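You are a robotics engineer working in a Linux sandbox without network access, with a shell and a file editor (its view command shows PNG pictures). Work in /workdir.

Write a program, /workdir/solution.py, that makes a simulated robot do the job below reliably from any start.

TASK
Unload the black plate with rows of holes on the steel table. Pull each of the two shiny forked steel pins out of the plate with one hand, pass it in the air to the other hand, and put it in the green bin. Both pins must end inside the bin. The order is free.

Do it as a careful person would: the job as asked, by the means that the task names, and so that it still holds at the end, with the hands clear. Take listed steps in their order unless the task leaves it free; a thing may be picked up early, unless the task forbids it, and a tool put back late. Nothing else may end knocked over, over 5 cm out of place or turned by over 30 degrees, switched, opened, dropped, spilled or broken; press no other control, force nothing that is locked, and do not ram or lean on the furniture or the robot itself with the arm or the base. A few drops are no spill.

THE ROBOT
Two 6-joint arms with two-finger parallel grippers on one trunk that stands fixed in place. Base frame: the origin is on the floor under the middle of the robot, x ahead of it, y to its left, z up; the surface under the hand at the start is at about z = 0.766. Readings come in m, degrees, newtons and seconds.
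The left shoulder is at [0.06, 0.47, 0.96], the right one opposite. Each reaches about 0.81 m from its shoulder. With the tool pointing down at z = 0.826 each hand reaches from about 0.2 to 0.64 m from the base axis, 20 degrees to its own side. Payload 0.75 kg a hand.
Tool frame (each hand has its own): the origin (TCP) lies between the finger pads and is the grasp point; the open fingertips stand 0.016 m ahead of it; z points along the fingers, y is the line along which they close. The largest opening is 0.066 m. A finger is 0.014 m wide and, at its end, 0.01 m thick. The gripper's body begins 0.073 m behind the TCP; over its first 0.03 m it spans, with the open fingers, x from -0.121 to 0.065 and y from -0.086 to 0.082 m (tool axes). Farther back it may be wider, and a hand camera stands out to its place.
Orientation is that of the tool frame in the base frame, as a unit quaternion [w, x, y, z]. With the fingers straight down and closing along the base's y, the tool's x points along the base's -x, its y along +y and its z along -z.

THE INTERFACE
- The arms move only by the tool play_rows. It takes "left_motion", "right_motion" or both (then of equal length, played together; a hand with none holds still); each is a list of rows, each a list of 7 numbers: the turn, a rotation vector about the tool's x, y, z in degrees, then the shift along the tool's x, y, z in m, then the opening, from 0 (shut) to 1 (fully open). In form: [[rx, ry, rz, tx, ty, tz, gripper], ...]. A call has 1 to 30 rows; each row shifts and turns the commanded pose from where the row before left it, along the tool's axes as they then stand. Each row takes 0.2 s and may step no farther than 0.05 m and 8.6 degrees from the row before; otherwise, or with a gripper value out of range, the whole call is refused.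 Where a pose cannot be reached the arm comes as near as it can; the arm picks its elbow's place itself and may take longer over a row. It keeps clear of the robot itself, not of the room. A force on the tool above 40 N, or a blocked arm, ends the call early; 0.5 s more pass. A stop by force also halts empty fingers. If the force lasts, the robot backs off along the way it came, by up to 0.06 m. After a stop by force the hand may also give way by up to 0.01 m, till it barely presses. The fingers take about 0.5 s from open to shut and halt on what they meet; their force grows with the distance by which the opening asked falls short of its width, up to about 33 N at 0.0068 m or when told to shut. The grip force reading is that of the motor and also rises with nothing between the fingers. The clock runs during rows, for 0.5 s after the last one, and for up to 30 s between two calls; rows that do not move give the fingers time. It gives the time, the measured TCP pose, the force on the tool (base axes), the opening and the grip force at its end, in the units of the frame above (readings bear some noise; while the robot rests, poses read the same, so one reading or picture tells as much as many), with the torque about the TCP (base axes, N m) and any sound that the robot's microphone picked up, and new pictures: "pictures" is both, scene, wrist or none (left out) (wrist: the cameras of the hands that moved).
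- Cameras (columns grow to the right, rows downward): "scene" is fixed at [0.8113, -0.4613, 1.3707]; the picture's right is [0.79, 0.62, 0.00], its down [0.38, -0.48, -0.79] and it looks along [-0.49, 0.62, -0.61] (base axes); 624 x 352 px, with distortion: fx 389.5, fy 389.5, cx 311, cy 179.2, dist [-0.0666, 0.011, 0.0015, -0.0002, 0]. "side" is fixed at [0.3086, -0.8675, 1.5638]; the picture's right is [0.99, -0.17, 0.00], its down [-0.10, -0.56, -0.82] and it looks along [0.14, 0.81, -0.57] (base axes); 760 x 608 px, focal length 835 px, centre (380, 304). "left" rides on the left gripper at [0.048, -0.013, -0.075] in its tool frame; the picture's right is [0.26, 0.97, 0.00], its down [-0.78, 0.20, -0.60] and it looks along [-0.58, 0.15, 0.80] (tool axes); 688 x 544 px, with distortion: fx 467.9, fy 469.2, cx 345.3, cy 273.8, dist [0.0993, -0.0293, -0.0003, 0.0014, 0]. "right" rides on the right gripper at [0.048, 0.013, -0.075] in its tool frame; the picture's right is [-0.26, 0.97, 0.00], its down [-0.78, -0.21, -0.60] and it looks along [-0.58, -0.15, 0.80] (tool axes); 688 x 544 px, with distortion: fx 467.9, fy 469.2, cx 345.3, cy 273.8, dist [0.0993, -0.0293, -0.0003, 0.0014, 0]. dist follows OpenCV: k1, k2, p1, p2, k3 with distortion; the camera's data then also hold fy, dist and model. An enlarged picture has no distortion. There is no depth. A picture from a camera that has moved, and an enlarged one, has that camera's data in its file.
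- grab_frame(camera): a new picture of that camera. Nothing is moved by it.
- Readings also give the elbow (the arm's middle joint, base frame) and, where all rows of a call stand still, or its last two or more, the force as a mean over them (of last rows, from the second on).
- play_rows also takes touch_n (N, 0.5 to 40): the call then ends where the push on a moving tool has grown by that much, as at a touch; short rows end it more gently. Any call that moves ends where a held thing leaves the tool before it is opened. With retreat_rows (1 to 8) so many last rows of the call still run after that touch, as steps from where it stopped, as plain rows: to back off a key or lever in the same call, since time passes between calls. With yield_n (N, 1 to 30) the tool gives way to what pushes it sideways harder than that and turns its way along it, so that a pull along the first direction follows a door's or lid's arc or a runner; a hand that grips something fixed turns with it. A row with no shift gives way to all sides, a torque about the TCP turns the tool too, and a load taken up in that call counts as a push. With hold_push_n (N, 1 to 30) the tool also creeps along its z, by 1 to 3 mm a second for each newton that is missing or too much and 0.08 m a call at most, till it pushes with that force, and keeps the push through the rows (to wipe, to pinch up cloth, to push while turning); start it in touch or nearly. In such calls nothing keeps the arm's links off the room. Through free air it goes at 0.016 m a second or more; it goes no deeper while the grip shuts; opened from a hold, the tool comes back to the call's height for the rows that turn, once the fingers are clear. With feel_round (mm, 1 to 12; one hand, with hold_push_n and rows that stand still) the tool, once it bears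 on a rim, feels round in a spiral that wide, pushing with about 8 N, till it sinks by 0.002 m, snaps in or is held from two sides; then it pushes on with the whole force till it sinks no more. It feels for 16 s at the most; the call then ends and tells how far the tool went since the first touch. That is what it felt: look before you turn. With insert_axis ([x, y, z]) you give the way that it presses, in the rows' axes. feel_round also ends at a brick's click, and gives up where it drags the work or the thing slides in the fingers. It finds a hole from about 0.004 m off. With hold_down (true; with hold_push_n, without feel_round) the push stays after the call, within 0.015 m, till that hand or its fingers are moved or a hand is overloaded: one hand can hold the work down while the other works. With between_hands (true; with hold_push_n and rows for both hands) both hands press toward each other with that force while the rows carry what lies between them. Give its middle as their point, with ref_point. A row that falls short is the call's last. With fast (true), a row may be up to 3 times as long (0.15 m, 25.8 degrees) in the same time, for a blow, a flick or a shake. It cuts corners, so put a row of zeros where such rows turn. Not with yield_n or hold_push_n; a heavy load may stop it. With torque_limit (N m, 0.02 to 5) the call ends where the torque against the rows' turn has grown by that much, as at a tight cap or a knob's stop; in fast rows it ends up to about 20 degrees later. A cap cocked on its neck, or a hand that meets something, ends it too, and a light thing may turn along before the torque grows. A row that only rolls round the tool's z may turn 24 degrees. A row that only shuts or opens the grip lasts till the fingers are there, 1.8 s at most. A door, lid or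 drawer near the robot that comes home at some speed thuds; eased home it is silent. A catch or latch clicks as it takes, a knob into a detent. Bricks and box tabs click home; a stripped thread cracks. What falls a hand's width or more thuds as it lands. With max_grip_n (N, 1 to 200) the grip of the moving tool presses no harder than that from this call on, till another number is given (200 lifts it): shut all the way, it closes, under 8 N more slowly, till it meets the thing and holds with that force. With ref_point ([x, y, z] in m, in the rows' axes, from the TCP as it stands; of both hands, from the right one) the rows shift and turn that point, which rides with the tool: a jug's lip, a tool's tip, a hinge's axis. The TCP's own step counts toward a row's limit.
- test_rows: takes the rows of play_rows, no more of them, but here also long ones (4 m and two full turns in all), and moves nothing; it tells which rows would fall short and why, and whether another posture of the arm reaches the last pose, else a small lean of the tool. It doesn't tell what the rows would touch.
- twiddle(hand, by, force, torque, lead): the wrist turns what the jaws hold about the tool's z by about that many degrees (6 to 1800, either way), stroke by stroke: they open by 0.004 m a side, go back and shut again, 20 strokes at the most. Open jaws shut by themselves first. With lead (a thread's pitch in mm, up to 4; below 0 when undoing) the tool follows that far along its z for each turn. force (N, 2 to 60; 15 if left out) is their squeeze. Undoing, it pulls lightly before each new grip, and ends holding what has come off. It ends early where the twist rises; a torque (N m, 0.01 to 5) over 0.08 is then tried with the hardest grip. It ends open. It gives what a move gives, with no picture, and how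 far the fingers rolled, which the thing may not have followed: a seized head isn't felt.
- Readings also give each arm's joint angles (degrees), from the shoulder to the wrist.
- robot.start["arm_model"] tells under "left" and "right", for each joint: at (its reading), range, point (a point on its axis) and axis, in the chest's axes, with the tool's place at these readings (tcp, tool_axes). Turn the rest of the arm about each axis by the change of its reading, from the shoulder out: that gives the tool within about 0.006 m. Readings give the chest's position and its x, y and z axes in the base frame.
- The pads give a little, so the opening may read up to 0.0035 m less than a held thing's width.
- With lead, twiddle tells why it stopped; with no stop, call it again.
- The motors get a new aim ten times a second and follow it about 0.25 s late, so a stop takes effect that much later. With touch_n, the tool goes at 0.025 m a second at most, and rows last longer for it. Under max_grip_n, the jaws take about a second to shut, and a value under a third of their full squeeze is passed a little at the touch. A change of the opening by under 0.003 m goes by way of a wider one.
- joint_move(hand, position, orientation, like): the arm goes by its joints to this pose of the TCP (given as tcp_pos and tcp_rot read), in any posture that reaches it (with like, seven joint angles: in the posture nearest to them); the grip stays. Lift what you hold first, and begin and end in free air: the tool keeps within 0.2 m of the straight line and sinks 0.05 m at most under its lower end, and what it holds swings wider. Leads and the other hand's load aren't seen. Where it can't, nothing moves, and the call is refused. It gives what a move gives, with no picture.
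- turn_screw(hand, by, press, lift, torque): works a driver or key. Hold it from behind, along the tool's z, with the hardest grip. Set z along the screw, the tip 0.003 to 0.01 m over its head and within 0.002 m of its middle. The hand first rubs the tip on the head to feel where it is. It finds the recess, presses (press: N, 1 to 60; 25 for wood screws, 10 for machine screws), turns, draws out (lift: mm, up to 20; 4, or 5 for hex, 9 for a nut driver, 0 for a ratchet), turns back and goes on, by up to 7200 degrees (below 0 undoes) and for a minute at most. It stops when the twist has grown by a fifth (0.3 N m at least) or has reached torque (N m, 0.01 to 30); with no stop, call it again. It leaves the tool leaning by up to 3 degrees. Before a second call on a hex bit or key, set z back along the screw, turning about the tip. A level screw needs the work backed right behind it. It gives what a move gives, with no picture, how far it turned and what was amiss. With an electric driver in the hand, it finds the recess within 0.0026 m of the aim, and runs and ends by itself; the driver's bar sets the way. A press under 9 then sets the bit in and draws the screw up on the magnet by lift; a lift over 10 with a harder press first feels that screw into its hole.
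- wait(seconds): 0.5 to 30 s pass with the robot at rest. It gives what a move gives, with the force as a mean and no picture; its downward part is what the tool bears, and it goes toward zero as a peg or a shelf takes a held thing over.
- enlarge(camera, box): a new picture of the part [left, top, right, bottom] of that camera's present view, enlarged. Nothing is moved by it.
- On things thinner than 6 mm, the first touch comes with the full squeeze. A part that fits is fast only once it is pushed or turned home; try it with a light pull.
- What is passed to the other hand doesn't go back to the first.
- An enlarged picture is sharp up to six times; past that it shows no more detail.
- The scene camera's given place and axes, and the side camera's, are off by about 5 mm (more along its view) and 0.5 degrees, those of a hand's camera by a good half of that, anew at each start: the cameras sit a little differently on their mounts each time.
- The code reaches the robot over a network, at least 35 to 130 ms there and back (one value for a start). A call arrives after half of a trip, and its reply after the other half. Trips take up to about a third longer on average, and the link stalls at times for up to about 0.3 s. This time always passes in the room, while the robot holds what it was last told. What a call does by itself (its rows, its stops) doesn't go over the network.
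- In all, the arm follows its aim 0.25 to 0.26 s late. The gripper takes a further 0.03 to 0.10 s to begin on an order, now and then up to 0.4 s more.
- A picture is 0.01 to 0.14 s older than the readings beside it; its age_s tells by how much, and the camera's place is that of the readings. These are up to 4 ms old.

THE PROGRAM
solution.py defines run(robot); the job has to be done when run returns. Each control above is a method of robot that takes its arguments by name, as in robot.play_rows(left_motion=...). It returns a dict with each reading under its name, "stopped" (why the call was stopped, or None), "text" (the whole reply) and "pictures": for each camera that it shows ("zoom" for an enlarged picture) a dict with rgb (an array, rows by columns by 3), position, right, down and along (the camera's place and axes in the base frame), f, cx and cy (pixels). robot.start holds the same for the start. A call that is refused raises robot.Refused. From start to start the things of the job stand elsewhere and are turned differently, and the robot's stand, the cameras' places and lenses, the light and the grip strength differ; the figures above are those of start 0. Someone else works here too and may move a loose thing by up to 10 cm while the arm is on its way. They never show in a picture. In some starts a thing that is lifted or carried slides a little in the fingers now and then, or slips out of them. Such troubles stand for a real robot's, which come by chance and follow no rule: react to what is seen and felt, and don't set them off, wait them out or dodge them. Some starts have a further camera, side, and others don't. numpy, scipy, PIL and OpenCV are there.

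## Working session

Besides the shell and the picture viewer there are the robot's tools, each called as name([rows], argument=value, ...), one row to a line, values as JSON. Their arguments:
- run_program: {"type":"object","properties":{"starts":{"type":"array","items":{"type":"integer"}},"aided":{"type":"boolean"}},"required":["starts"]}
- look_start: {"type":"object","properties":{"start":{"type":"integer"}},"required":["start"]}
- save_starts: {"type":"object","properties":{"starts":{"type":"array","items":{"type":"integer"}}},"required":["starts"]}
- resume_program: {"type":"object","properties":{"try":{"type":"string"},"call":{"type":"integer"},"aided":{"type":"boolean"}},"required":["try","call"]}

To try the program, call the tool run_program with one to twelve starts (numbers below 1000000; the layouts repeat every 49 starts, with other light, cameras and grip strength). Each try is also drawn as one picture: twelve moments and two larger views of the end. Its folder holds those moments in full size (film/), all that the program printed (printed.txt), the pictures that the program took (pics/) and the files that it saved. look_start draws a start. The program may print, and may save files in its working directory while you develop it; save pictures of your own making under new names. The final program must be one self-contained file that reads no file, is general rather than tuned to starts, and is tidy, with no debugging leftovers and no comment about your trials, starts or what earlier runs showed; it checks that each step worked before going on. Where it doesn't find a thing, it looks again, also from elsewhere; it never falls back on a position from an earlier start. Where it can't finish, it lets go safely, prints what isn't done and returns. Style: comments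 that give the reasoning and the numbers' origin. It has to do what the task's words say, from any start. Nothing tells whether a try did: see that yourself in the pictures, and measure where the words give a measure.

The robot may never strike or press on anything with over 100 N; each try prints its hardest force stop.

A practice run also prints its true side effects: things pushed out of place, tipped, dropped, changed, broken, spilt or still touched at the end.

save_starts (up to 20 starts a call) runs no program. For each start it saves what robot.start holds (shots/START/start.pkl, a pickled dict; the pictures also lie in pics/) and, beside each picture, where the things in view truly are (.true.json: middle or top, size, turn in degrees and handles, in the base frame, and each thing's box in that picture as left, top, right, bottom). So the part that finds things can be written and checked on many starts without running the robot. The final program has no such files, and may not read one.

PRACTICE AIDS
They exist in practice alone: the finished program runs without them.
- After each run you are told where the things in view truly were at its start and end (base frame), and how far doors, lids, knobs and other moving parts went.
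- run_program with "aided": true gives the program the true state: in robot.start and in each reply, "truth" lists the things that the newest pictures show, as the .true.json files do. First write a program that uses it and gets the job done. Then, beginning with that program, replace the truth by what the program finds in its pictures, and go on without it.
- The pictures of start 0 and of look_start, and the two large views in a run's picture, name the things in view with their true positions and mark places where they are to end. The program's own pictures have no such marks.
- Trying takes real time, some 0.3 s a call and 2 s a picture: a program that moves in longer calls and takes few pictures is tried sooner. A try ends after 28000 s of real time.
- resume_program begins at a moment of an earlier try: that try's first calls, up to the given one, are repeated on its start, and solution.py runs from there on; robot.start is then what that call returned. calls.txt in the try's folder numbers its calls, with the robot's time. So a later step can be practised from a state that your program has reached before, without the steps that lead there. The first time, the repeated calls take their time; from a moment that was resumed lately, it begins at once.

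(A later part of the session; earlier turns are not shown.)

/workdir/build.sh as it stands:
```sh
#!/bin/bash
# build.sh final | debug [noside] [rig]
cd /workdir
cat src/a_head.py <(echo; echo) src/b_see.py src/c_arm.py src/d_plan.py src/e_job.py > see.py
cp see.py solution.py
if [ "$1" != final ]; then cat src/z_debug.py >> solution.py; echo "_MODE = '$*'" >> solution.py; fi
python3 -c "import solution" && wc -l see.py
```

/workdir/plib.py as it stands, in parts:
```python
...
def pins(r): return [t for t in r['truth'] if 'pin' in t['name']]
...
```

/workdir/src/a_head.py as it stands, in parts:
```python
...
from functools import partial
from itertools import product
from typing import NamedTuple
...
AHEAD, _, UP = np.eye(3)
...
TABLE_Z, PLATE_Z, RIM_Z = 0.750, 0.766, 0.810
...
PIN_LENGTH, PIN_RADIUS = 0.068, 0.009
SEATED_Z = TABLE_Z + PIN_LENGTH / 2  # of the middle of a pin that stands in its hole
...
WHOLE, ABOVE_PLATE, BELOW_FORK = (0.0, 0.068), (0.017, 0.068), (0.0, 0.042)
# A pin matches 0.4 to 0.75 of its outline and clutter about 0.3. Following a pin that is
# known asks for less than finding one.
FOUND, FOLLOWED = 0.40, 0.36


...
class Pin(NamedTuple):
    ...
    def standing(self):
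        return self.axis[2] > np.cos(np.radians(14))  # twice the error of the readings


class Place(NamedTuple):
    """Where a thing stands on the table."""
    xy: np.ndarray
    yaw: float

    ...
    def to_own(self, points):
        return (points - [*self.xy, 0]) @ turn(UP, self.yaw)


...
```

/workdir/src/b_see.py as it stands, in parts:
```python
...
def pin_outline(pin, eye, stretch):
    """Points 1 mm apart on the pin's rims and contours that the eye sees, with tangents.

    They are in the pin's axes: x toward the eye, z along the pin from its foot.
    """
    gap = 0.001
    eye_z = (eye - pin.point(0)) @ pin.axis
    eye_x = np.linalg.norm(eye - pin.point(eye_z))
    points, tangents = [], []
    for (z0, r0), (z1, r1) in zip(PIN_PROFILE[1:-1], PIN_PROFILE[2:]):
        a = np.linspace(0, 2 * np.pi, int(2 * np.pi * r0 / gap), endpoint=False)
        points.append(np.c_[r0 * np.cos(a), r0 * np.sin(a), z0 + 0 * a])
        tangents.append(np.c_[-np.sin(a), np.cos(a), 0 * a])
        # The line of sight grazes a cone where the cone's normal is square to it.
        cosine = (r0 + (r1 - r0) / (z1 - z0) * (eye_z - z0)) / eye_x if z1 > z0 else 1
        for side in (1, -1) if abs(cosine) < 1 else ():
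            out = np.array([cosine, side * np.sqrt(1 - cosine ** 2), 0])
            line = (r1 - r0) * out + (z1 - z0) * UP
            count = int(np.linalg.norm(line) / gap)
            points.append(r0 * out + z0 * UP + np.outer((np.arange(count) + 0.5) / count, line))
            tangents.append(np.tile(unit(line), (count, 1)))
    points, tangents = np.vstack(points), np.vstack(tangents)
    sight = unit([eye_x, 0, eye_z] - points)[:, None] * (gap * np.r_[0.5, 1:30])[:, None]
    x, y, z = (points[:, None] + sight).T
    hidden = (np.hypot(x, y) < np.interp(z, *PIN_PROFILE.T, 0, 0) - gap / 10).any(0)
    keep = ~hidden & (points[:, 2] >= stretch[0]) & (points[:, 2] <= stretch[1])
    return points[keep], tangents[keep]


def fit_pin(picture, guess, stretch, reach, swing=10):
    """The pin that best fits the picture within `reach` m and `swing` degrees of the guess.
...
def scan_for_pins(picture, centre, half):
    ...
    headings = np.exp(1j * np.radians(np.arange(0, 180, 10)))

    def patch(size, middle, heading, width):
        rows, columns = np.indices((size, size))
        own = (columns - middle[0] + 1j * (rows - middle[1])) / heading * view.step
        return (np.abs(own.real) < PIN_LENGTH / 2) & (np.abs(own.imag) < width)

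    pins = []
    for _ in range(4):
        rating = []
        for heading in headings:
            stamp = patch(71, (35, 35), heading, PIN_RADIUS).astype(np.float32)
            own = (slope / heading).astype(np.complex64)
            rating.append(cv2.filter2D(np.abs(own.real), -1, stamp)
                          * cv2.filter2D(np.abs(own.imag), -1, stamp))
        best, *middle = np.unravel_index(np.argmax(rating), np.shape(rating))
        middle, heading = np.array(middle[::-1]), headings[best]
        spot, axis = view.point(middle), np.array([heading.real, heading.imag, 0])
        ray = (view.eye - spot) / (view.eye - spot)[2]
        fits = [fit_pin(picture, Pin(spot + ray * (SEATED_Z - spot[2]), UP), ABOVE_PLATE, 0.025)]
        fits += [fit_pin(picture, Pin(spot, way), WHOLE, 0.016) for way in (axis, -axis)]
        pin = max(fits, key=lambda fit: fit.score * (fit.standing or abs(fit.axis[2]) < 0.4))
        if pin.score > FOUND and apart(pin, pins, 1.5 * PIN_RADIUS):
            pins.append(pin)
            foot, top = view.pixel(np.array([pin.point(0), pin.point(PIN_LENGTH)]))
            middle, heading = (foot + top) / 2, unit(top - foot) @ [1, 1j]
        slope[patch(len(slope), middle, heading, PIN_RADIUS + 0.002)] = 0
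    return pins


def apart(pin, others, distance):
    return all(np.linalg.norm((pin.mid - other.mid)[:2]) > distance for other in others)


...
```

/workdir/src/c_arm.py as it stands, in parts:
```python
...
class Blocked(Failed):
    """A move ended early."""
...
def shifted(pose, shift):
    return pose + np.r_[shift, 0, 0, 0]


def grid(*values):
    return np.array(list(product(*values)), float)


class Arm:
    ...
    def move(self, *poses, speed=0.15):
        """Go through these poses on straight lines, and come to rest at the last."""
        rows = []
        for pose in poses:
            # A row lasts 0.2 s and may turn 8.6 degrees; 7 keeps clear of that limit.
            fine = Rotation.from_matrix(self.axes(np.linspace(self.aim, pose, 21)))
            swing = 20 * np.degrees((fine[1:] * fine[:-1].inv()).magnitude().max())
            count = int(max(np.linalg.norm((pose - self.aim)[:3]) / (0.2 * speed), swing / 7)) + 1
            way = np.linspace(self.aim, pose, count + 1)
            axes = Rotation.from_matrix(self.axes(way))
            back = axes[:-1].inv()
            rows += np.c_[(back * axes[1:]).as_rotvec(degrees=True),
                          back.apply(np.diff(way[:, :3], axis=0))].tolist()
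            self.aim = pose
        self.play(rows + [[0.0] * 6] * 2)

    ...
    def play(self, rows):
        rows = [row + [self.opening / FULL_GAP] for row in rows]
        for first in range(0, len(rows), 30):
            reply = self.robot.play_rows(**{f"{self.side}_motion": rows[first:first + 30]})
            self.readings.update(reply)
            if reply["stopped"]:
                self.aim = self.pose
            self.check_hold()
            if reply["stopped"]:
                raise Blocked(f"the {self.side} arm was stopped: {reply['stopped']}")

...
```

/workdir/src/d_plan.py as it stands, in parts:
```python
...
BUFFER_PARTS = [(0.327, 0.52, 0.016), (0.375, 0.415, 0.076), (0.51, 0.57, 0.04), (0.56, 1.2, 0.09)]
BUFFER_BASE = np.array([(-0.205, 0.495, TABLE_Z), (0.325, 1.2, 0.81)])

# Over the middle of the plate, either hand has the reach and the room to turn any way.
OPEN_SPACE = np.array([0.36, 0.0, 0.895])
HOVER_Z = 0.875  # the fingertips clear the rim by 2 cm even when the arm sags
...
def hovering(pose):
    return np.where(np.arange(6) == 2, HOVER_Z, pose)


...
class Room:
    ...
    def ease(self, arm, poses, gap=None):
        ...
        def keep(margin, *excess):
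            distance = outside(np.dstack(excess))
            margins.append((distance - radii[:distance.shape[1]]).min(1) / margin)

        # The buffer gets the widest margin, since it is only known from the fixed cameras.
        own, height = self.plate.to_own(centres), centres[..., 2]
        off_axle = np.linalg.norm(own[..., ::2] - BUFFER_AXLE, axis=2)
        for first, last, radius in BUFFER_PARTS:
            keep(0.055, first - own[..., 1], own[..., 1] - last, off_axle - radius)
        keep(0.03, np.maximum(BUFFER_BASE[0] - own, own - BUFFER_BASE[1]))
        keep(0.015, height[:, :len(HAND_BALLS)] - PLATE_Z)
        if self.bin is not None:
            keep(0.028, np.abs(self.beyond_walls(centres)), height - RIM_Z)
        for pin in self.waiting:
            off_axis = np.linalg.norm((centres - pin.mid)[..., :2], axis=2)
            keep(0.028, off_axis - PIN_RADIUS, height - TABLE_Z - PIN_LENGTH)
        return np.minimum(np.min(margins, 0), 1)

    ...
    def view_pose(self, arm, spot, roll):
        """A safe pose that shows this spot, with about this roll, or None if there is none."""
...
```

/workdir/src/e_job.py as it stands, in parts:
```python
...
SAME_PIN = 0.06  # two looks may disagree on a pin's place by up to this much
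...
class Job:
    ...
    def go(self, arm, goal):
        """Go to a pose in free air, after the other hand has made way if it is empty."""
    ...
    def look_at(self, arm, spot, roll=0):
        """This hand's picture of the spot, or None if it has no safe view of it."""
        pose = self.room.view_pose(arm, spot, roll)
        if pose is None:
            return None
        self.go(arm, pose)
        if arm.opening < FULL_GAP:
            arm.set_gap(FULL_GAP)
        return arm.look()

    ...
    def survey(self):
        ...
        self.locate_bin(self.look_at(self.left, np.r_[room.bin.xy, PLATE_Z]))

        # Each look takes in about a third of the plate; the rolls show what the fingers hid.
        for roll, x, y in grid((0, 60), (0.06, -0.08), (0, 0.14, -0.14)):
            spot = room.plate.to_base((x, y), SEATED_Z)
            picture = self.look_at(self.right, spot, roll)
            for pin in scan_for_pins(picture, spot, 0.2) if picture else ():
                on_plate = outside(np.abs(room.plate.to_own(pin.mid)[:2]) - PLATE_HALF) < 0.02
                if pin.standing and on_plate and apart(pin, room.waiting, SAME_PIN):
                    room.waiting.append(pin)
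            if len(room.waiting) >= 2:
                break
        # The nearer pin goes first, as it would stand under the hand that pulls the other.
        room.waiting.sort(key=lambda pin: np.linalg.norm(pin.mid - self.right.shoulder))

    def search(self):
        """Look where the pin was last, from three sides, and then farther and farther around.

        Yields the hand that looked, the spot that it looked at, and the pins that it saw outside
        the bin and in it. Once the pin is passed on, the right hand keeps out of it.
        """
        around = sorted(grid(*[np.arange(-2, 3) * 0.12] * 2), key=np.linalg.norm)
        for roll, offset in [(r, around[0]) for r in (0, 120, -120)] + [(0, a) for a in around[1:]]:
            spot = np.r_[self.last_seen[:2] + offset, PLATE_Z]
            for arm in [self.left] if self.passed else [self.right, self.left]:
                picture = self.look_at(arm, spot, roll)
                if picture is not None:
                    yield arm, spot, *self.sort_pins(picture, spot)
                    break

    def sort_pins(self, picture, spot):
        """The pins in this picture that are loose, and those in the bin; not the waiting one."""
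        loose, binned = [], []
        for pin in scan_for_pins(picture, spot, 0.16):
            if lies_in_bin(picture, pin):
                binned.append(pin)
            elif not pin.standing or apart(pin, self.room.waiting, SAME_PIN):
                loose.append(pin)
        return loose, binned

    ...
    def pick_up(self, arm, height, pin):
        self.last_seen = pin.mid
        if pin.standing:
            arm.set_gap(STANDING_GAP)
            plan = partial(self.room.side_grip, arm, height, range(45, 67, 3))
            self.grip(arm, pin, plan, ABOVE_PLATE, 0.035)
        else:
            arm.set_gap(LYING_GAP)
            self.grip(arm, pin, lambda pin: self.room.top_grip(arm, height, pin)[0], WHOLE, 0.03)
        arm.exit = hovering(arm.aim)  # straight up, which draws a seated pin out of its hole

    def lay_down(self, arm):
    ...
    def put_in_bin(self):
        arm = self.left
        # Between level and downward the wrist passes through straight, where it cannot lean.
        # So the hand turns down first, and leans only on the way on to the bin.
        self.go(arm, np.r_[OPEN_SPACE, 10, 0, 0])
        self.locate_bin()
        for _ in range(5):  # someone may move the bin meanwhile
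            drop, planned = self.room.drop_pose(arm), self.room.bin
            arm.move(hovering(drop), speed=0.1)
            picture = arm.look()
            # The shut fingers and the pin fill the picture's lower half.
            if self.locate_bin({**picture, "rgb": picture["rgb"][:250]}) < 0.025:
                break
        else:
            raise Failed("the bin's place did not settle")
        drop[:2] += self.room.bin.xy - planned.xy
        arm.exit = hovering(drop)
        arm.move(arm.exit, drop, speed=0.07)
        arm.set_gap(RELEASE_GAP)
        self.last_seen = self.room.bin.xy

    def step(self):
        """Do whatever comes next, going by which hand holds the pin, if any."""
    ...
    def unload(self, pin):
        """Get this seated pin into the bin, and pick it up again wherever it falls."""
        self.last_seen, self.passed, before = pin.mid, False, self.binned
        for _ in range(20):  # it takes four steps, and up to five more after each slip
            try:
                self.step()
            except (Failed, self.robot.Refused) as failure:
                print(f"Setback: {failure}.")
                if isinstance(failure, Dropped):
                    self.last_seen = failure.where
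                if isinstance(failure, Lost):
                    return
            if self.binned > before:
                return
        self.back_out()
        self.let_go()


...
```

View /workdir/tmp/m.png

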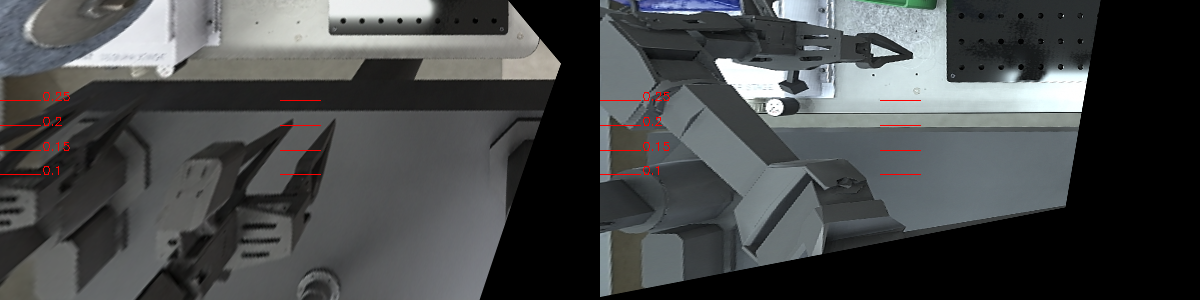

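```bash
cd /workdir && python3 - <<'E'
s=open('src/b_see.py').read()
a=s.index("        fits = [fit_pin(picture, Pin(spot + ray"); b=s.index("            pins.append(pin)")
s=s[:a]+'''        fits = [fit_pin(picture, Pin(spot + ray * (SEATED_Z - spot[2]), UP), ABOVE_PLATE, 0.025)]
        fits += [fit_pin(picture, Pin(spot, way), WHOLE, 0.016) for way in (axis, -axis)]
        pin = max(fits, key=lambda fit: fit.score * fit.at_rest)
        if pin.score * pin.at_rest > GLIMPSED and apart(pin, pins, 1.5 * PIN_RADIUS):
'''+s[b:]
s=s.replace("    for _ in range(4):\n        rating = []","    for _ in range(5):\n        rating = []")
open('src/b_see.py','w').write(s)

s=open('src/a_head.py').read()
s=s.replace('''# A pin matches 0.4 to 0.75 of its outline and clutter about 0.3. Following a pin that is
# known asks for less than finding one.
FOUND, FOLLOWED = 0.40, 0.36
''','''# A pin matches 0.4 to 0.75 of its outline and clutter about 0.3. Following a pin that is
# known asks for less than finding one, and seeing one on the bin's plain floor for less still.
FOUND, FOLLOWED, GLIMPSED = 0.40, 0.36, 0.25
''')
s=s.replace('''  # twice the error of the readings
''','''  # twice the error of the readings

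    @property
    def at_rest(self):
        """Whether it stands, or lies level or with one end up on the plate's edge."""
        return self.standing or abs(self.axis[2]) < np.sin(np.radians(22))
''')
open('src/a_head.py','w').write(s)

s=open('src/c_arm.py').read()
a=s.index("            # A row lasts 0.2 s"); b=s.index("            self.aim = pose\n        self.play")
s=s[:a]+'''            # A row lasts 0.2 s and may turn 8.6 degrees; 7 keeps clear of that limit.
            for steps in count(int(np.linalg.norm((pose - self.aim)[:3]) / (0.2 * speed)) + 1):
                way = np.linspace(self.aim, pose, steps + 1)
                axes = Rotation.from_matrix(self.axes(way))
                turns = (axes[:-1].inv() * axes[1:]).as_rotvec(degrees=True)
                if np.linalg.norm(turns, axis=1).max() < 7:
                    break
            rows += np.c_[turns, axes[:-1].inv().apply(np.diff(way[:, :3], axis=0))].tolist()
'''+s[b:]
s=s.replace('''                raise Blocked(f"the {self.side} arm was stopped: {reply['stopped']}")''','''                raise Blocked(f"the {self.side} arm was {reply['stopped']}")''')
open('src/c_arm.py','w').write(s)
s=open('src/a_head.py').read()
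s=s.replace("from itertools import product","from itertools import count, product")
open('src/a_head.py','w').write(s)
s=open('src/b_see.py').read()
s=s.replace("count = int(np.linalg.norm(line) / gap)","steps = int(np.linalg.norm(line) / gap)").replace("(np.arange(count) + 0.5) / count","(np.arange(steps) + 0.5) / steps").replace("(count, 1)","(steps, 1)")
open('src/b_see.py','w').write(s)

s=open('src/d_plan.py').read()
s=s.replace('''(0.325, 1.2, 0.81)])
''','''(0.325, 1.2, 0.81)])
BARE_TABLE = np.array([(-0.18, -0.30), (0.32, 0.45)])  # where a pin can roll to, in the same axes
BOARD_X, BOARD_Z = 0.19, 0.85  # the front edge of the board that the arms stand on
''')
s=s.replace('''        keep(0.015, height[:, :len''','''        keep(0.03, centres[..., 0] - BOARD_X, height - BOARD_Z)
        keep(0.015, height[:, :len''')
open('src/d_plan.py','w').write(s)

s=open('src/e_job.py').read()
s=s.replace('''        """This hand's picture of the spot, or None if it has no safe view of it."""
        pose = self.room.view_pose(arm, spot, roll)
        if pose is None:
            return None
        self.go(arm, pose)
''','''        """This hand's picture of the spot, or None if it has no safe view of it."""
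        pose = self.room.view_pose(arm, spot, roll)
        if pose is None:
            return None
        with suppress(Blocked):  # a stretched arm's friction can stop it; it sees much the same
            self.go(arm, pose)
''')
s=s.replace('''                if pin.standing and on_plate and apart(pin, room.waiting, SAME_PIN):
''','''                is_new = apart(pin, room.waiting, SAME_PIN)
                if pin.score > FOUND and pin.standing and on_plate and is_new:
''')
s=s.replace('''        around = sorted(grid(*[np.arange(-2, 3) * 0.12] * 2), key=np.linalg.norm)
        for roll, offset in [(r, around[0]) for r in (0, 120, -120)] + [(0, a) for a in around[1:]]:
            spot = np.r_[self.last_seen[:2] + offset, PLATE_Z]
''','''        centre = np.r_[self.last_seen[:2], PLATE_Z]
        looks = [(centre, roll) for roll in (0, 120, -120)]
        for offset in sorted(grid(*[np.arange(-2, 3) * 0.12] * 2, [0]), key=np.linalg.norm)[1:]:
            own = self.room.plate.to_own(centre + offset)[:2]
            if (own > BARE_TABLE[0]).all() and (own < BARE_TABLE[1]).all():
                looks.append((centre + offset, 0))
        for spot, roll in looks:
''')
s=s.replace('''            elif not pin.standing or apart(pin, self.room.waiting, SAME_PIN):
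                loose.append(pin)
''','''            elif pin.score > FOUND and apart(pin, self.room.waiting, SAME_PIN * pin.standing):
                loose.append(pin)
''')
s=s.replace('''        self.last_seen, self.passed, before = pin.mid, False, self.binned
        for _ in range(20):  # it takes four steps, and up to five more after each slip
            try:
                self.step()
            except (Failed, self.robot.Refused) as failure:
                print(f"Setback: {failure}.")
                if isinstance(failure, Dropped):
                    self.last_seen = failure.where
                if isinstance(failure, Lost):
                    return
            if self.binned > before:
                return
''','''        self.last_seen, self.passed = pin.mid, False
        before, setbacks = self.binned, 0
        for _ in range(30):  # it takes four steps, and up to five more after each slip
            try:
                self.step()
            except Failed as failure:
                print(f"Setback: {failure}.")
                setbacks += 1
                if isinstance(failure, Dropped):
                    self.last_seen = failure.where
                if isinstance(failure, Lost) or setbacks > 8:
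                    break
            if self.binned > before:
                return
''')
s=s.replace('''        arm.exit = hovering(arm.aim)  # straight up, which draws a seated pin out of its hole
''','''        # Straight up, which draws a seated pin 16 mm out of its hole though the arm lags by 35 mm.
        arm.exit = shifted(arm.aim, max(0.08, HOVER_Z - arm.aim[2]) * UP)
''')
open('src/e_job.py','w').write(s)
E
./build.sh debug rig; awk 'length>100{print FILENAME": "FNR}' src/[a-e]*.py
```

```text
1060 see.py
```

run_program(starts=[1,2,4,5,7,8], aided=true)

```text
start 1: the program ran to its end; ended at 1117 s after 229 calls; force stops 3, the hardest at 40 N; side effects: done bin was pushed out of place; picture: runs/012_start1/film.png
truly, at the start (base frame, m): burred steel pin middle [0.555, 0.005, 0.784], turned -80.0 degrees; green parts bin middle [0.388, 0.145, 0.78], turned 0.0 degrees; burred steel pin middle [0.555, -0.18, 0.784], turned -65.0 degrees
truly, at the end (base frame, m): burred steel pin middle [0.524, 0.011, 0.775], turned 89.0 degrees; green parts bin middle [0.438, 0.134, 0.78], turned 0.0 degrees; burred steel pin middle [0.456, 0.059, 0.763], turned 94.0 degrees; bolt middle [0.618, 0.18, 0.759], turned -90.0 degrees; cream regulator knob middle [0.23, 0.461, 0.785], turned to 135.0 degrees (shut 0.0, open 270.0); blue bench buffer middle [0.538, 0.5, 0.94], slid to 0.0 (shut 0.0, open 0.018); black air knob middle [0.241, 0.518, 0.783], turned to 0.0 degrees (shut 0.0, open 90.0); buffer switch middle [0.641, 0.49, 0.878], turned to 0.0 degrees (shut 0.0, open 45.0)
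truly, parts that move: cream regulator knob turns from 0 (shut) to 270 (open) degrees: 135 at the start, 135 to 135 on the way, 135 at the end; black air knob turns from 0 (shut) to 90 (open) degrees: 0 at the start, 0 to 0 on the way, 0 at the end; blue bench buffer slides from 0 (shut) to 18 (open) mm: 0 at the start, 0 to 0 on the way, 0 at the end; buffer switch turns from 0 (shut) to 45 (open) degrees: 0 at the start, 0 to 0 on the way, 0 at the end; buffer wheel spindle turns from 0 (shut) to 360 (open) degrees: -0 at the start, -0 to -0 on the way, -0 at the end; tablet wake key slides from 0 (shut) to 2 (open) mm: -0 at the start, -0 to -0 on the way, -0 at the end; tablet side key slides from 0 (shut) to 2 (open) mm: -0 at the start, -0 to -0 on the way, -0 at the end
Setback: the pin slipped out of the left hand.
Setback: the pin slipped out of the left hand.
Setback: the pin slipped out of the right hand.
Setback: the right arm was stopped in row 5 (right hand): the force on the tool passed its limit at 40 N (the readings are from after the stop); the commanded pose is now the measured one.
Setback: the right arm was stopped in row 4 (right hand): the force on the tool passed its limit at 40 N (the readings are from after the stop); the commanded pose is now the measured one.
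Setback: the left hand lost sight of the pin.
Setback: the right arm was stopped in row 4 (right hand): the force on the tool passed its limit at 40 N (the readings are from after the stop) (hand on the other arm); the commanded pose is now the measured one.
Setback: the pin was seen neither in the bin nor within reach.
Not done: 1 of the two pins did not arrive in the bin.
calls 229 t 1117.2 trac pickR pass put_ !Dropped trac pickL !Dropped trac pickL put_ trac trac pickR !Dropped trac pickR !Blocked trac pickR !Blocked trac pickL !Failed trac pickR !Blocked trac !Lost

start 2: the program ran to its end; ended at 578 s after 117 calls; force stops 0; side effects: none; picture: runs/012_start2/film.png
truly, at the start (base frame, m): burred steel pin middle [0.555, -0.045, 0.784], turned -80.0 degrees; green parts bin middle [0.385, 0.084, 0.78], turned 90.0 degrees; burred steel pin middle [0.555, -0.23, 0.784], turned -65.0 degrees; cream regulator knob middle [0.229, 0.411, 0.785], turned to 135.0 degrees (shut 0.0, open 270.0)
truly, at the end (base frame, m): burred steel pin middle [0.393, 0.105, 0.763], turned 17.0 degrees; green parts bin middle [0.385, 0.085, 0.78], turned 91.0 degrees; burred steel pin middle [0.4, 0.006, 0.759], turned -83.0 degrees; cream regulator knob middle [0.229, 0.411, 0.785], turned to 135.0 degrees (shut 0.0, open 270.0); blue bench buffer middle [0.538, 0.45, 0.94], slid to 0.0 (shut 0.0, open 0.018); buffer wheel spindle middle [0.535, 0.531, 1.003], turned to -0.0 degrees (shut 0.0, open 360.0)
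truly, parts that move: cream regulator knob turns from 0 (shut) to 270 (open) degrees: 135 at the start, 135 to 135 on the way, 135 at the end; blue bench buffer slides from 0 (shut) to 18 (open) mm: 0 at the start, 0 to 0 on the way, 0 at the end; buffer wheel spindle turns from 0 (shut) to 360 (open) degrees: -0 at the start, -0 to -0 on the way, -0 at the end; buffer switch turns from 0 (shut) to 45 (open) degrees: 0 at the start, 0 to 0 on the way, 0 at the end
Setback: the pin slipped out of the left hand.
Setback: the pin was seen neither in the bin nor within reach.
Setback: the pin slipped out of the left hand.
Not done: 1 of the two pins did not arrive in the bin.
calls 117 t 577.5 trac pickR pass put_ !Dropped trac !Lost trac pickR pass put_ !Dropped trac

start 4: the program ran to its end; ended at 1147 s after 219 calls; force stops 0; side effects: none; picture: runs/012_start4/film.png
truly, at the start (base frame, m): burred steel pin middle [0.555, 0.005, 0.784], turned -80.0 degrees; green parts bin middle [0.326, 0.199, 0.78], turned 179.0 degrees; burred steel pin middle [0.555, -0.18, 0.784], turned -65.0 degrees; bolt middle [0.477, 0.18, 0.759], turned -90.0 degrees; blue bench buffer middle [0.538, 0.5, 0.94], slid to 0.0 (shut 0.0, open 0.018); cream regulator knob middle [0.23, 0.461, 0.785], turned to 135.0 degrees (shut 0.0, open 270.0)
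truly, at the end (base frame, m): burred steel pin middle [0.506, 0.064, 0.763], turned -52.0 degrees; green parts bin middle [0.326, 0.199, 0.78], turned 179.0 degrees; burred steel pin middle [0.418, 0.072, 0.759], turned 59.0 degrees; cream regulator knob middle [0.23, 0.461, 0.785], turned to 135.0 degrees (shut 0.0, open 270.0); bolt middle [0.477, 0.18, 0.759], turned -90.0 degrees; blue bench buffer middle [0.538, 0.5, 0.94], slid to 0.0 (shut 0.0, open 0.018)
truly, parts that move: blue bench buffer slides from 0 (shut) to 18 (open) mm: 0 at the start, 0 to 0 on the way, 0 at the end; cream regulator knob turns from 0 (shut) to 270 (open) degrees: 135 at the start, 135 to 135 on the way, 135 at the end; buffer wheel spindle turns from 0 (shut) to 360 (open) degrees: -0 at the start, -0 to -0 on the way, -0 at the end; buffer switch turns from 0 (shut) to 45 (open) degrees: 0 at the start, 0 to 0 on the way, 0 at the end
Setback: the pin slipped out of the right hand.
Setback: the pin slipped out of the left hand.
Setback: the pin was seen neither in the bin nor within reach.
Setback: the pin slipped out of the right hand.
Setback: the right hand lost sight of the pin.
Setback: the right hand lost sight of the pin.
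Setback: the right hand lost sight of the pin.
Setback: the right hand lost sight of the pin.
Setback: the right hand lost sight of the pin.
Setback: the right hand lost sight of the pin.
Setback: the right hand lost sight of the pin.
Setback: the right hand lost sight of the pin.
Not done: 2 of the two pins did not arrive in the bin.
calls 219 t 1146.5 trac pickR !Dropped trac pickR pass put_ !Dropped trac !Lost trac pickR pass !Dropped trac pickR !Failed trac pickR !Failed trac pickR !Failed trac pickR !Failed trac pickR !Failed trac pickR !Failed trac pickR !Failed trac pickR !Failed

start 5: the program ran to its end; ended at 636 s after 135 calls; force stops 0; side effects: none; picture: runs/012_start5/film.png
truly, at the start (base frame, m): burred steel pin middle [0.555, 0.055, 0.784], turned -80.0 degrees; green parts bin middle [0.352, 0.246, 0.78], turned -172.0 degrees; burred steel pin middle [0.555, -0.13, 0.784], turned -65.0 degrees; bolt middle [0.55, 0.276, 0.759], turned -90.0 degrees
truly, at the end (base frame, m): burred steel pin middle [0.396, 0.236, 0.763], turned -11.0 degrees; green parts bin middle [0.352, 0.254, 0.78], turned -173.0 degrees; burred steel pin middle [0.339, 0.148, 0.759], turned -86.0 degrees; cream regulator knob middle [0.229, 0.511, 0.785], turned to 135.0 degrees (shut 0.0, open 270.0); bolt middle [0.55, 0.276, 0.759], turned -90.0 degrees; blue bench buffer middle [0.538, 0.55, 0.94], slid to 0.0 (shut 0.0, open 0.018)
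truly, parts that move: cream regulator knob turns from 0 (shut) to 270 (open) degrees: 135 at the start, 135 to 135 on the way, 135 at the end; blue bench buffer slides from 0 (shut) to 18 (open) mm: 0 at the start, 0 to 0 on the way, 0 at the end; buffer wheel spindle turns from 0 (shut) to 360 (open) degrees: -0 at the start, -0 to -0 on the way, -0 at the end; buffer switch turns from 0 (shut) to 45 (open) degrees: 0 at the start, 0 to 0 on the way, 0 at the end; tablet wake key slides from 0 (shut) to 2 (open) mm: -0 at the start, -0 to -0 on the way, -0 at the end; gauge needle turns from 0 (shut) to 270 (open) degrees: 0 at the start, 0 to 0 on the way, 0 at the end
Setback: the pin slipped out of the left hand.
Setback: the pin was seen neither in the bin nor within reach.
Setback: the pin slipped out of the right hand.
Not done: 1 of the two pins did not arrive in the bin.
calls 135 t 636.0 trac pickR pass put_ !Dropped trac !Lost trac pickR !Dropped trac pickR pass put_ trac

start 7: the program ran to its end; ended at 463 s after 122 calls; force stops 0; side effects: none; picture: runs/012_start7/film.png
truly, at the start (base frame, m): burred steel pin middle [0.605, -0.045, 0.784], turned -80.0 degrees; green parts bin middle [0.351, 0.137, 0.78], turned -59.0 degrees; burred steel pin middle [0.605, -0.23, 0.784], turned -65.0 degrees; bolt middle [0.6, 0.178, 0.759], turned -90.0 degrees; cream regulator knob middle [0.28, 0.411, 0.785], turned to 135.0 degrees (shut 0.0, open 270.0); blue bench buffer middle [0.588, 0.45, 0.94], slid to 0.0 (shut 0.0, open 0.018); black air knob middle [0.291, 0.468, 0.783], turned to 0.0 degrees (shut 0.0, open 90.0)
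truly, at the end (base frame, m): burred steel pin middle [0.404, 0.165, 0.763], turned 15.0 degrees; green parts bin middle [0.351, 0.143, 0.78], turned -62.0 degrees; burred steel pin middle [0.329, 0.118, 0.763], turned -133.0 degrees; cream regulator knob middle [0.28, 0.411, 0.785], turned to 135.0 degrees (shut 0.0, open 270.0); black air knob middle [0.291, 0.468, 0.783], turned to 0.0 degrees (shut 0.0, open 90.0); blue bench buffer middle [0.588, 0.45, 0.94], slid to 0.0 (shut 0.0, open 0.018); bolt middle [0.6, 0.178, 0.759], turned -90.0 degrees
truly, parts that move: cream regulator knob turns from 0 (shut) to 270 (open) degrees: 135 at the start, 135 to 135 on the way, 135 at the end; blue bench buffer slides from 0 (shut) to 18 (open) mm: 0 at the start, 0 to 0 on the way, 0 at the end; black air knob turns from 0 (shut) to 90 (open) degrees: 0 at the start, 0 to 0 on the way, 0 at the end; buffer switch turns from 0 (shut) to 45 (open) degrees: 0 at the start, 0 to 0 on the way, 0 at the end; buffer wheel spindle turns from 0 (shut) to 360 (open) degrees: -0 at the start, -0 to -0 on the way, -0 at the end; gauge needle turns from 0 (shut) to 270 (open) degrees: 0 at the start, 0 to 0 on the way, 0 at the end
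Setback: the pin slipped out of the left hand.
Setback: the pin slipped out of the left hand.
Both pins lie in the bin.
calls 122 t 462.6 trac pickR pass put_ !Dropped trac pickL put_ trac trac pickR pass put_ !Dropped trac

start 8: the program ran to its end; ended at 493 s after 150 calls; force stops 1, the hardest at 40 N; side effects: none; picture: runs/012_start8/film.png
truly, at the start (base frame, m): burred steel pin middle [0.555, 0.005, 0.784], turned -80.0 degrees; green parts bin middle [0.284, 0.21, 0.78], turned -15.0 degrees; burred steel pin middle [0.555, -0.18, 0.784], turned -65.0 degrees; bolt middle [0.55, 0.223, 0.759], turned -90.0 degrees; cream regulator knob middle [0.23, 0.461, 0.785], turned to 135.0 degrees (shut 0.0, open 270.0); blue bench buffer middle [0.538, 0.5, 0.94], slid to 0.0 (shut 0.0, open 0.018)
truly, at the end (base frame, m): burred steel pin middle [0.249, 0.192, 0.763], turned -156.0 degrees; green parts bin middle [0.284, 0.21, 0.78], turned -15.0 degrees; burred steel pin middle [0.297, 0.238, 0.763], turned 40.0 degrees; black air knob middle [0.241, 0.518, 0.783], turned to 0.0 degrees (shut 0.0, open 90.0); bolt middle [0.55, 0.223, 0.759], turned -90.0 degrees; blue bench buffer middle [0.538, 0.5, 0.94], slid to 0.0 (shut 0.0, open 0.018)
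truly, parts that move: cream regulator knob turns from 0 (shut) to 270 (open) degrees: 135 at the start, 135 to 135 on the way, 135 at the end; blue bench buffer slides from 0 (shut) to 18 (open) mm: 0 at the start, 0 to 0 on the way, 0 at the end; black air knob turns from 0 (shut) to 90 (open) degrees: 0 at the start, 0 to 0 on the way, 0 at the end; buffer wheel spindle turns from 0 (shut) to 360 (open) degrees: -0 at the start, -0 to -0 on the way, -0 at the end; buffer switch turns from 0 (shut) to 45 (open) degrees: 0 at the start, 0 to 0 on the way, 0 at the end
Setback: the pin slipped out of the right hand.
Setback: the right arm was stopped in row 1 (right hand): the force on the tool passed its limit at 40 N (the readings are from after the stop); the commanded pose is now the measured one.
Setback: the pin slipped out of the right hand.
Both pins lie in the bin.
calls 150 t 493.3 trac pickR pass !Dropped trac pickR !Blocked trac pickR pass put_ trac trac pickR pass !Dropped trac pickR pass put_ trac
```

```bash
cd /workdir && cat > log.sh <<'E'
#!/bin/bash
# log.sh RUN FROMCALL TOCALL
awk -v a=$2 -v b=$3 '/^#/{n=substr($1,2)+0} n>=a&&n<=b' runs/$1/debug.txt | grep -v "grab_frame s\|TEXT \['stops\|find_bin" | sed -E "s/play_rows //; s/grab_frame //; s/ \[[0-9]+s\]//; s/ +/ /g; s/\[ /[/g; s/\('gre'[^)]*\),? ?//; s/'bur', //g; s/0\././g; s/ t[0-9.]+//; s/the force on the tool passed.*//; s/ground_pose/gp/; s/scan_for_pins/scan/" | cut -c1-170
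E
chmod +x log.sh; grep -n "RIG" runs/012_*/debug.txt | cut -c1-120; for r in 1 2 4 5 8; do echo $r $(awk '/^#/{n=$1} /RIG|raise/{printf "%s:%s ", n, $3}' runs/012_start$r/debug.txt); done; ./log.sh 012_start1 36 72
```

```text
runs/012_start1/debug.txt:65:RIG drop left [ 0.372 -0.003  0.861 30.727  0.227  1.58 ]
runs/012_start1/debug.txt:177:RIG drop right [ 0.562  0.002  0.849 42.152  0.051  3.084]
runs/012_start2/debug.txt:72:RIG drop left [ 0.362  0.02   0.894  5.68  -2.196  7.418]
runs/012_start2/debug.txt:178:RIG drop left [ 0.366  0.061  0.887 -2.291 -6.87  23.628]
runs/012_start4/debug.txt:91:RIG drop left [ 0.39  -0.027  0.861 63.183  0.186 -4.024]
runs/012_start4/debug.txt:188:RIG drop right [ 0.52  -0.003  0.868 42.649  0.137 -0.854]
runs/012_start5/debug.txt:71:RIG drop left [ 0.363  0.14   0.872  9.327 -7.213 62.821]
runs/012_start5/debug.txt:144:RIG drop right [ 0.549  0.055  0.856 43.123 -0.093 -3.481]
runs/012_start7/debug.txt:71:RIG drop left [ 0.351  0.084  0.871 -4.867 -0.27   0.15 ]
runs/012_start7/debug.txt:187:RIG drop left [ 0.334  0.093  0.871 -6.157 -0.203 -0.148]
runs/012_start8/debug.txt:45:RIG drop right [ 0.508 -0.135  0.884 43.232 -0.095 -1.618]
runs/012_start8/debug.txt:180:RIG drop right [ 0.498 -0.011  0.882 42.909 -0.078 -2.522]
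1 #43:left #43:Dropped #59:Dropped #107:right #107:Dropped #123:Blocked #142:Blocked #158:Failed #167:Blocked #228:Lost
2 #46:left #46:Dropped #79:Lost #112:left #112:Dropped
4 #27:Dropped #58:left #58:Dropped #100:Lost #117:right #117:Dropped #127:Failed #141:Failed #153:Failed #165:Failed #179:Failed #193:Failed #205:Failed #217:Failed
5 #46:left #46:Dropped #77:Lost #93:right #93:Dropped
8 #30:right #30:Dropped #45:Blocked #107:right #107:Dropped
#36 left [([.555, .005, .784], -8.0, 0), ([.384, -.032, .88], -34.0, 6)]
 fit_pin .57 [.399 -.025 .87 ] ax [-.035 -.094 .995] moved [-1 0 2]
 side_grip [.4 -.023 .852 8. . 4.739] miss [-1.5 -.7 3.3] ease [-.316]
#37 l [.401 -.023 .849] gap .0166 F [-6 6 6] q [55 43 106 0 -49 -5] 
 note_held left [-.021 . -.003] [-.993 . -.115]
#38 r [.39 -.03 .923] gap .05 F [2 3 -5] q [53 20 101 0 17 0] 
#39 r [.359 -.071 .984] gap .05 F [10 12 -3] q [53 6 109 0 23 0] 
STEP put_in_bin
#40 r [.242 -.238 .998] gap .05 F [6 9 -2] q [52 -10 114 0 77 0] 
#41 l [.371 -.003 .861] gap .0166 F [-2 5 -9] q [57 31 90 0 29 -2] 
#42 l [.372 -.004 .861] gap .0307 F [3 -6 1] q [57 31 90 0 28 -2] 
#43 l [.372 -.003 .861] gap .0 F [-4 5 -2] q [57 31 90 0 29 -2] 
RIG drop left [.372 -.003 .861 3.727 .227 1.58 ]
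!! raise Dropped the pin slipped out of the left hand
#44 l [.372 -.003 .861] gap .0398 F [4 -7 2] q [57 31 90 0 28 -2] 
STEP track_down
#45 l [.332 .057 .932] gap .0398 F [-10 14 -6] q [57 30 71 0 79 0] 
#46 l [.332 .057 .932] gap .0661 F [0 2 -1] q [57 30 71 0 79 0] 
#47 left [([.555, .005, .784], -8.0, 0), ([.431, -.02, .775], -96.0, 91)]
 scan at [.372 -.003 .766] [(.46, [.429, -.004, .769], [1.0, -.1, -.1], False), (.27, [.288, .01, .778], [.1, -.0, 1.0], False)]
 gp left [.426 -.006 .78 5. -2. -45. ] worth .52 miss [93 -63 -152]
#48 l [.384 .051 .942] gap .0661 F [-17 21 -6] q [52 38 56 0 86 0] 
#49 left [([.555, .005, .784], -8.0, 0), ([.431, -.02, .775], -96.0, 91)]
 scan at [.429 -.004 .769] [(.45, [.427, -.006, .772], [1.0, -.1, -.1], False), (.55, [.546, .022, .782], [-.0, -.0, 1.0], False)]
STEP pick_up left 
#50 l [.385 .05 .942] gap .0399 F [3 -5 5] q [52 38 56 0 86 0] 
 gp left [.424 -.008 .782 5. -2. -45. ] worth .59 miss [39 -58 -159]
#51 l [.344 -.017 .917] gap .0399 F [-11 26 -3] q [67 45 51 -20 83 55] 
#52 l [.361 -.019 .866] gap .0399 F [-3 3 4] q [65 49 52 -21 77 57] 
#53 left [([.555, .005, .784], -8.0, 0), ([.431, -.02, .775], -96.0, 91)]
 fit_pin .48 [.433 -.004 .769] ax [.996 -.079 -.05 ] moved [6 2 -3]
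 gp left [.429 -.006 .779 5. -2. -45. ] worth .58 miss [69 13 -86]
#54 l [.408 -.007 .799] gap .0399 F [-14 26 2] q [61 59 45 -21 74 58] 
#55 left [([.555, .005, .784], -8.0, 0), ([.431, -.02, .775], -96.0, 91)]
 fit_pin .58 [.435 -.007 .77 ] ax [.996 -.075 -.052] moved [2 -3 1]
 gp left [.432 -.009 .78 5. -2. -5. ] worth .66 miss [24 -2 -18]
#56 l [.433 -.011 .783] gap .0399 F [-19 29 5] q [59 67 32 -21 78 61] 
#57 left [([.555, .005, .784], -8.0, 0), ([.431, -.02, .775], -96.0, 91)]
 fit_pin .55 [.435 -.009 .771] ax [.996 -.073 -.058] moved [0 -2 1]
 gp left [.429 -.011 .781 1. -3. -5. ] worth .65 miss [-4 0 -1]
#58 l [.434 -.011 .782] gap .0158 F [-18 29 4] q [59 68 32 -21 78 61] 
 note_held left [.003 . .012] [-.932 . .363]
#59 l [.434 -.009 .867] gap .0002 F [-4 9 -1] q [59 67 16 -20 94 56] stopped in row 11 (left hand): the held thing left the tool; the commanded pose is now the measured o
 TEXT ['stopped in row 11 (left hand): the held thing left the tool; the commanded pose is now the measured one']
!! raise Dropped the pin slipped out of the left hand
#60 l [.434 -.009 .867] gap .0402 F [-2 7 -1] q [59 67 16 -20 94 56] 
#61 l [.432 -.007 .859] gap .0402 F [12 -21 -3] q [59 66 20 -20 93 56] 
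STEP track_down
#62 l [.39 .045 .925] gap .0402 F [12 -18 -1] q [52 41 53 0 87 0] 
#63 l [.39 .045 .926] gap .0661 F [-6 8 -4] q [52 41 53 0 87 0] 
#64 left [([.555, .005, .784], -8.0, 0), ([.423, .008, .775], 95.0, 91)]
 scan at [.434 -.009 .766] [(.53, [.42, .021, .772], [1.0, .1, -.1], False), (.5, [.538, .024, .774], [-.0, -.0, 1.0], False)]
 gp left [.414 .016 .781 . -4. -8. ] worth .09 miss [24 -29 -145]
STEP pick_up left 
#65 l [.39 .045 .924] gap .0399 F [12 -15 5] q [52 41 53 0 87 0] 
 gp left [.414 .016 .781 . -4. -8. ] worth .09 miss [24 -29 -143]
#66 l [.323 -.047 .882] gap .0399 F [-8 33 -1] q [76 62 31 -39 96 91] 
#67 l [.342 -.035 .842] gap .0399 F [0 -8 5] q [74 63 37 -39 90 96] 
#68 left [([.555, .005, .784], -8.0, 0), ([.423, .008, .775], 95.0, 91)]
 fit_pin .50 [.425 .024 .77 ] ax [.991 .132 -.034] moved [5 3 -2]
 gp left [.42 .02 .778 . -4. -9. ] worth .06 miss [78 55 -64]
#69 l [.401 .005 .793] gap .0399 F [3 -8 4] q [66 66 39 -39 85 110] 
#70 left [([.555, .005, .784], -8.0, 0), ([.423, .008, .775], 95.0, 91)]
 fit_pin .48 [.428 .021 .77 ] ax [.992 .121 -.032] moved [3 -3 0]
 gp left [.422 .017 .779 5. -4. -75. ] worth .09 miss [20 12 -14]
#71 l [.413 .01 .78 ] gap .0382 F [-1 -20 9] q [65 65 44 -41 80 102] 
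#72 left [([.555, .005, .784], -8.0, 0), ([.423, .008, .775], 95.0, 91)]
 fit_pin .56 [.429 .021 .77 ] ax [.992 .126 -.028] moved [1 0 0]
 gp left [.423 .017 .779 5. -4. -75. ] worth .09 miss [10 7 -1]
```

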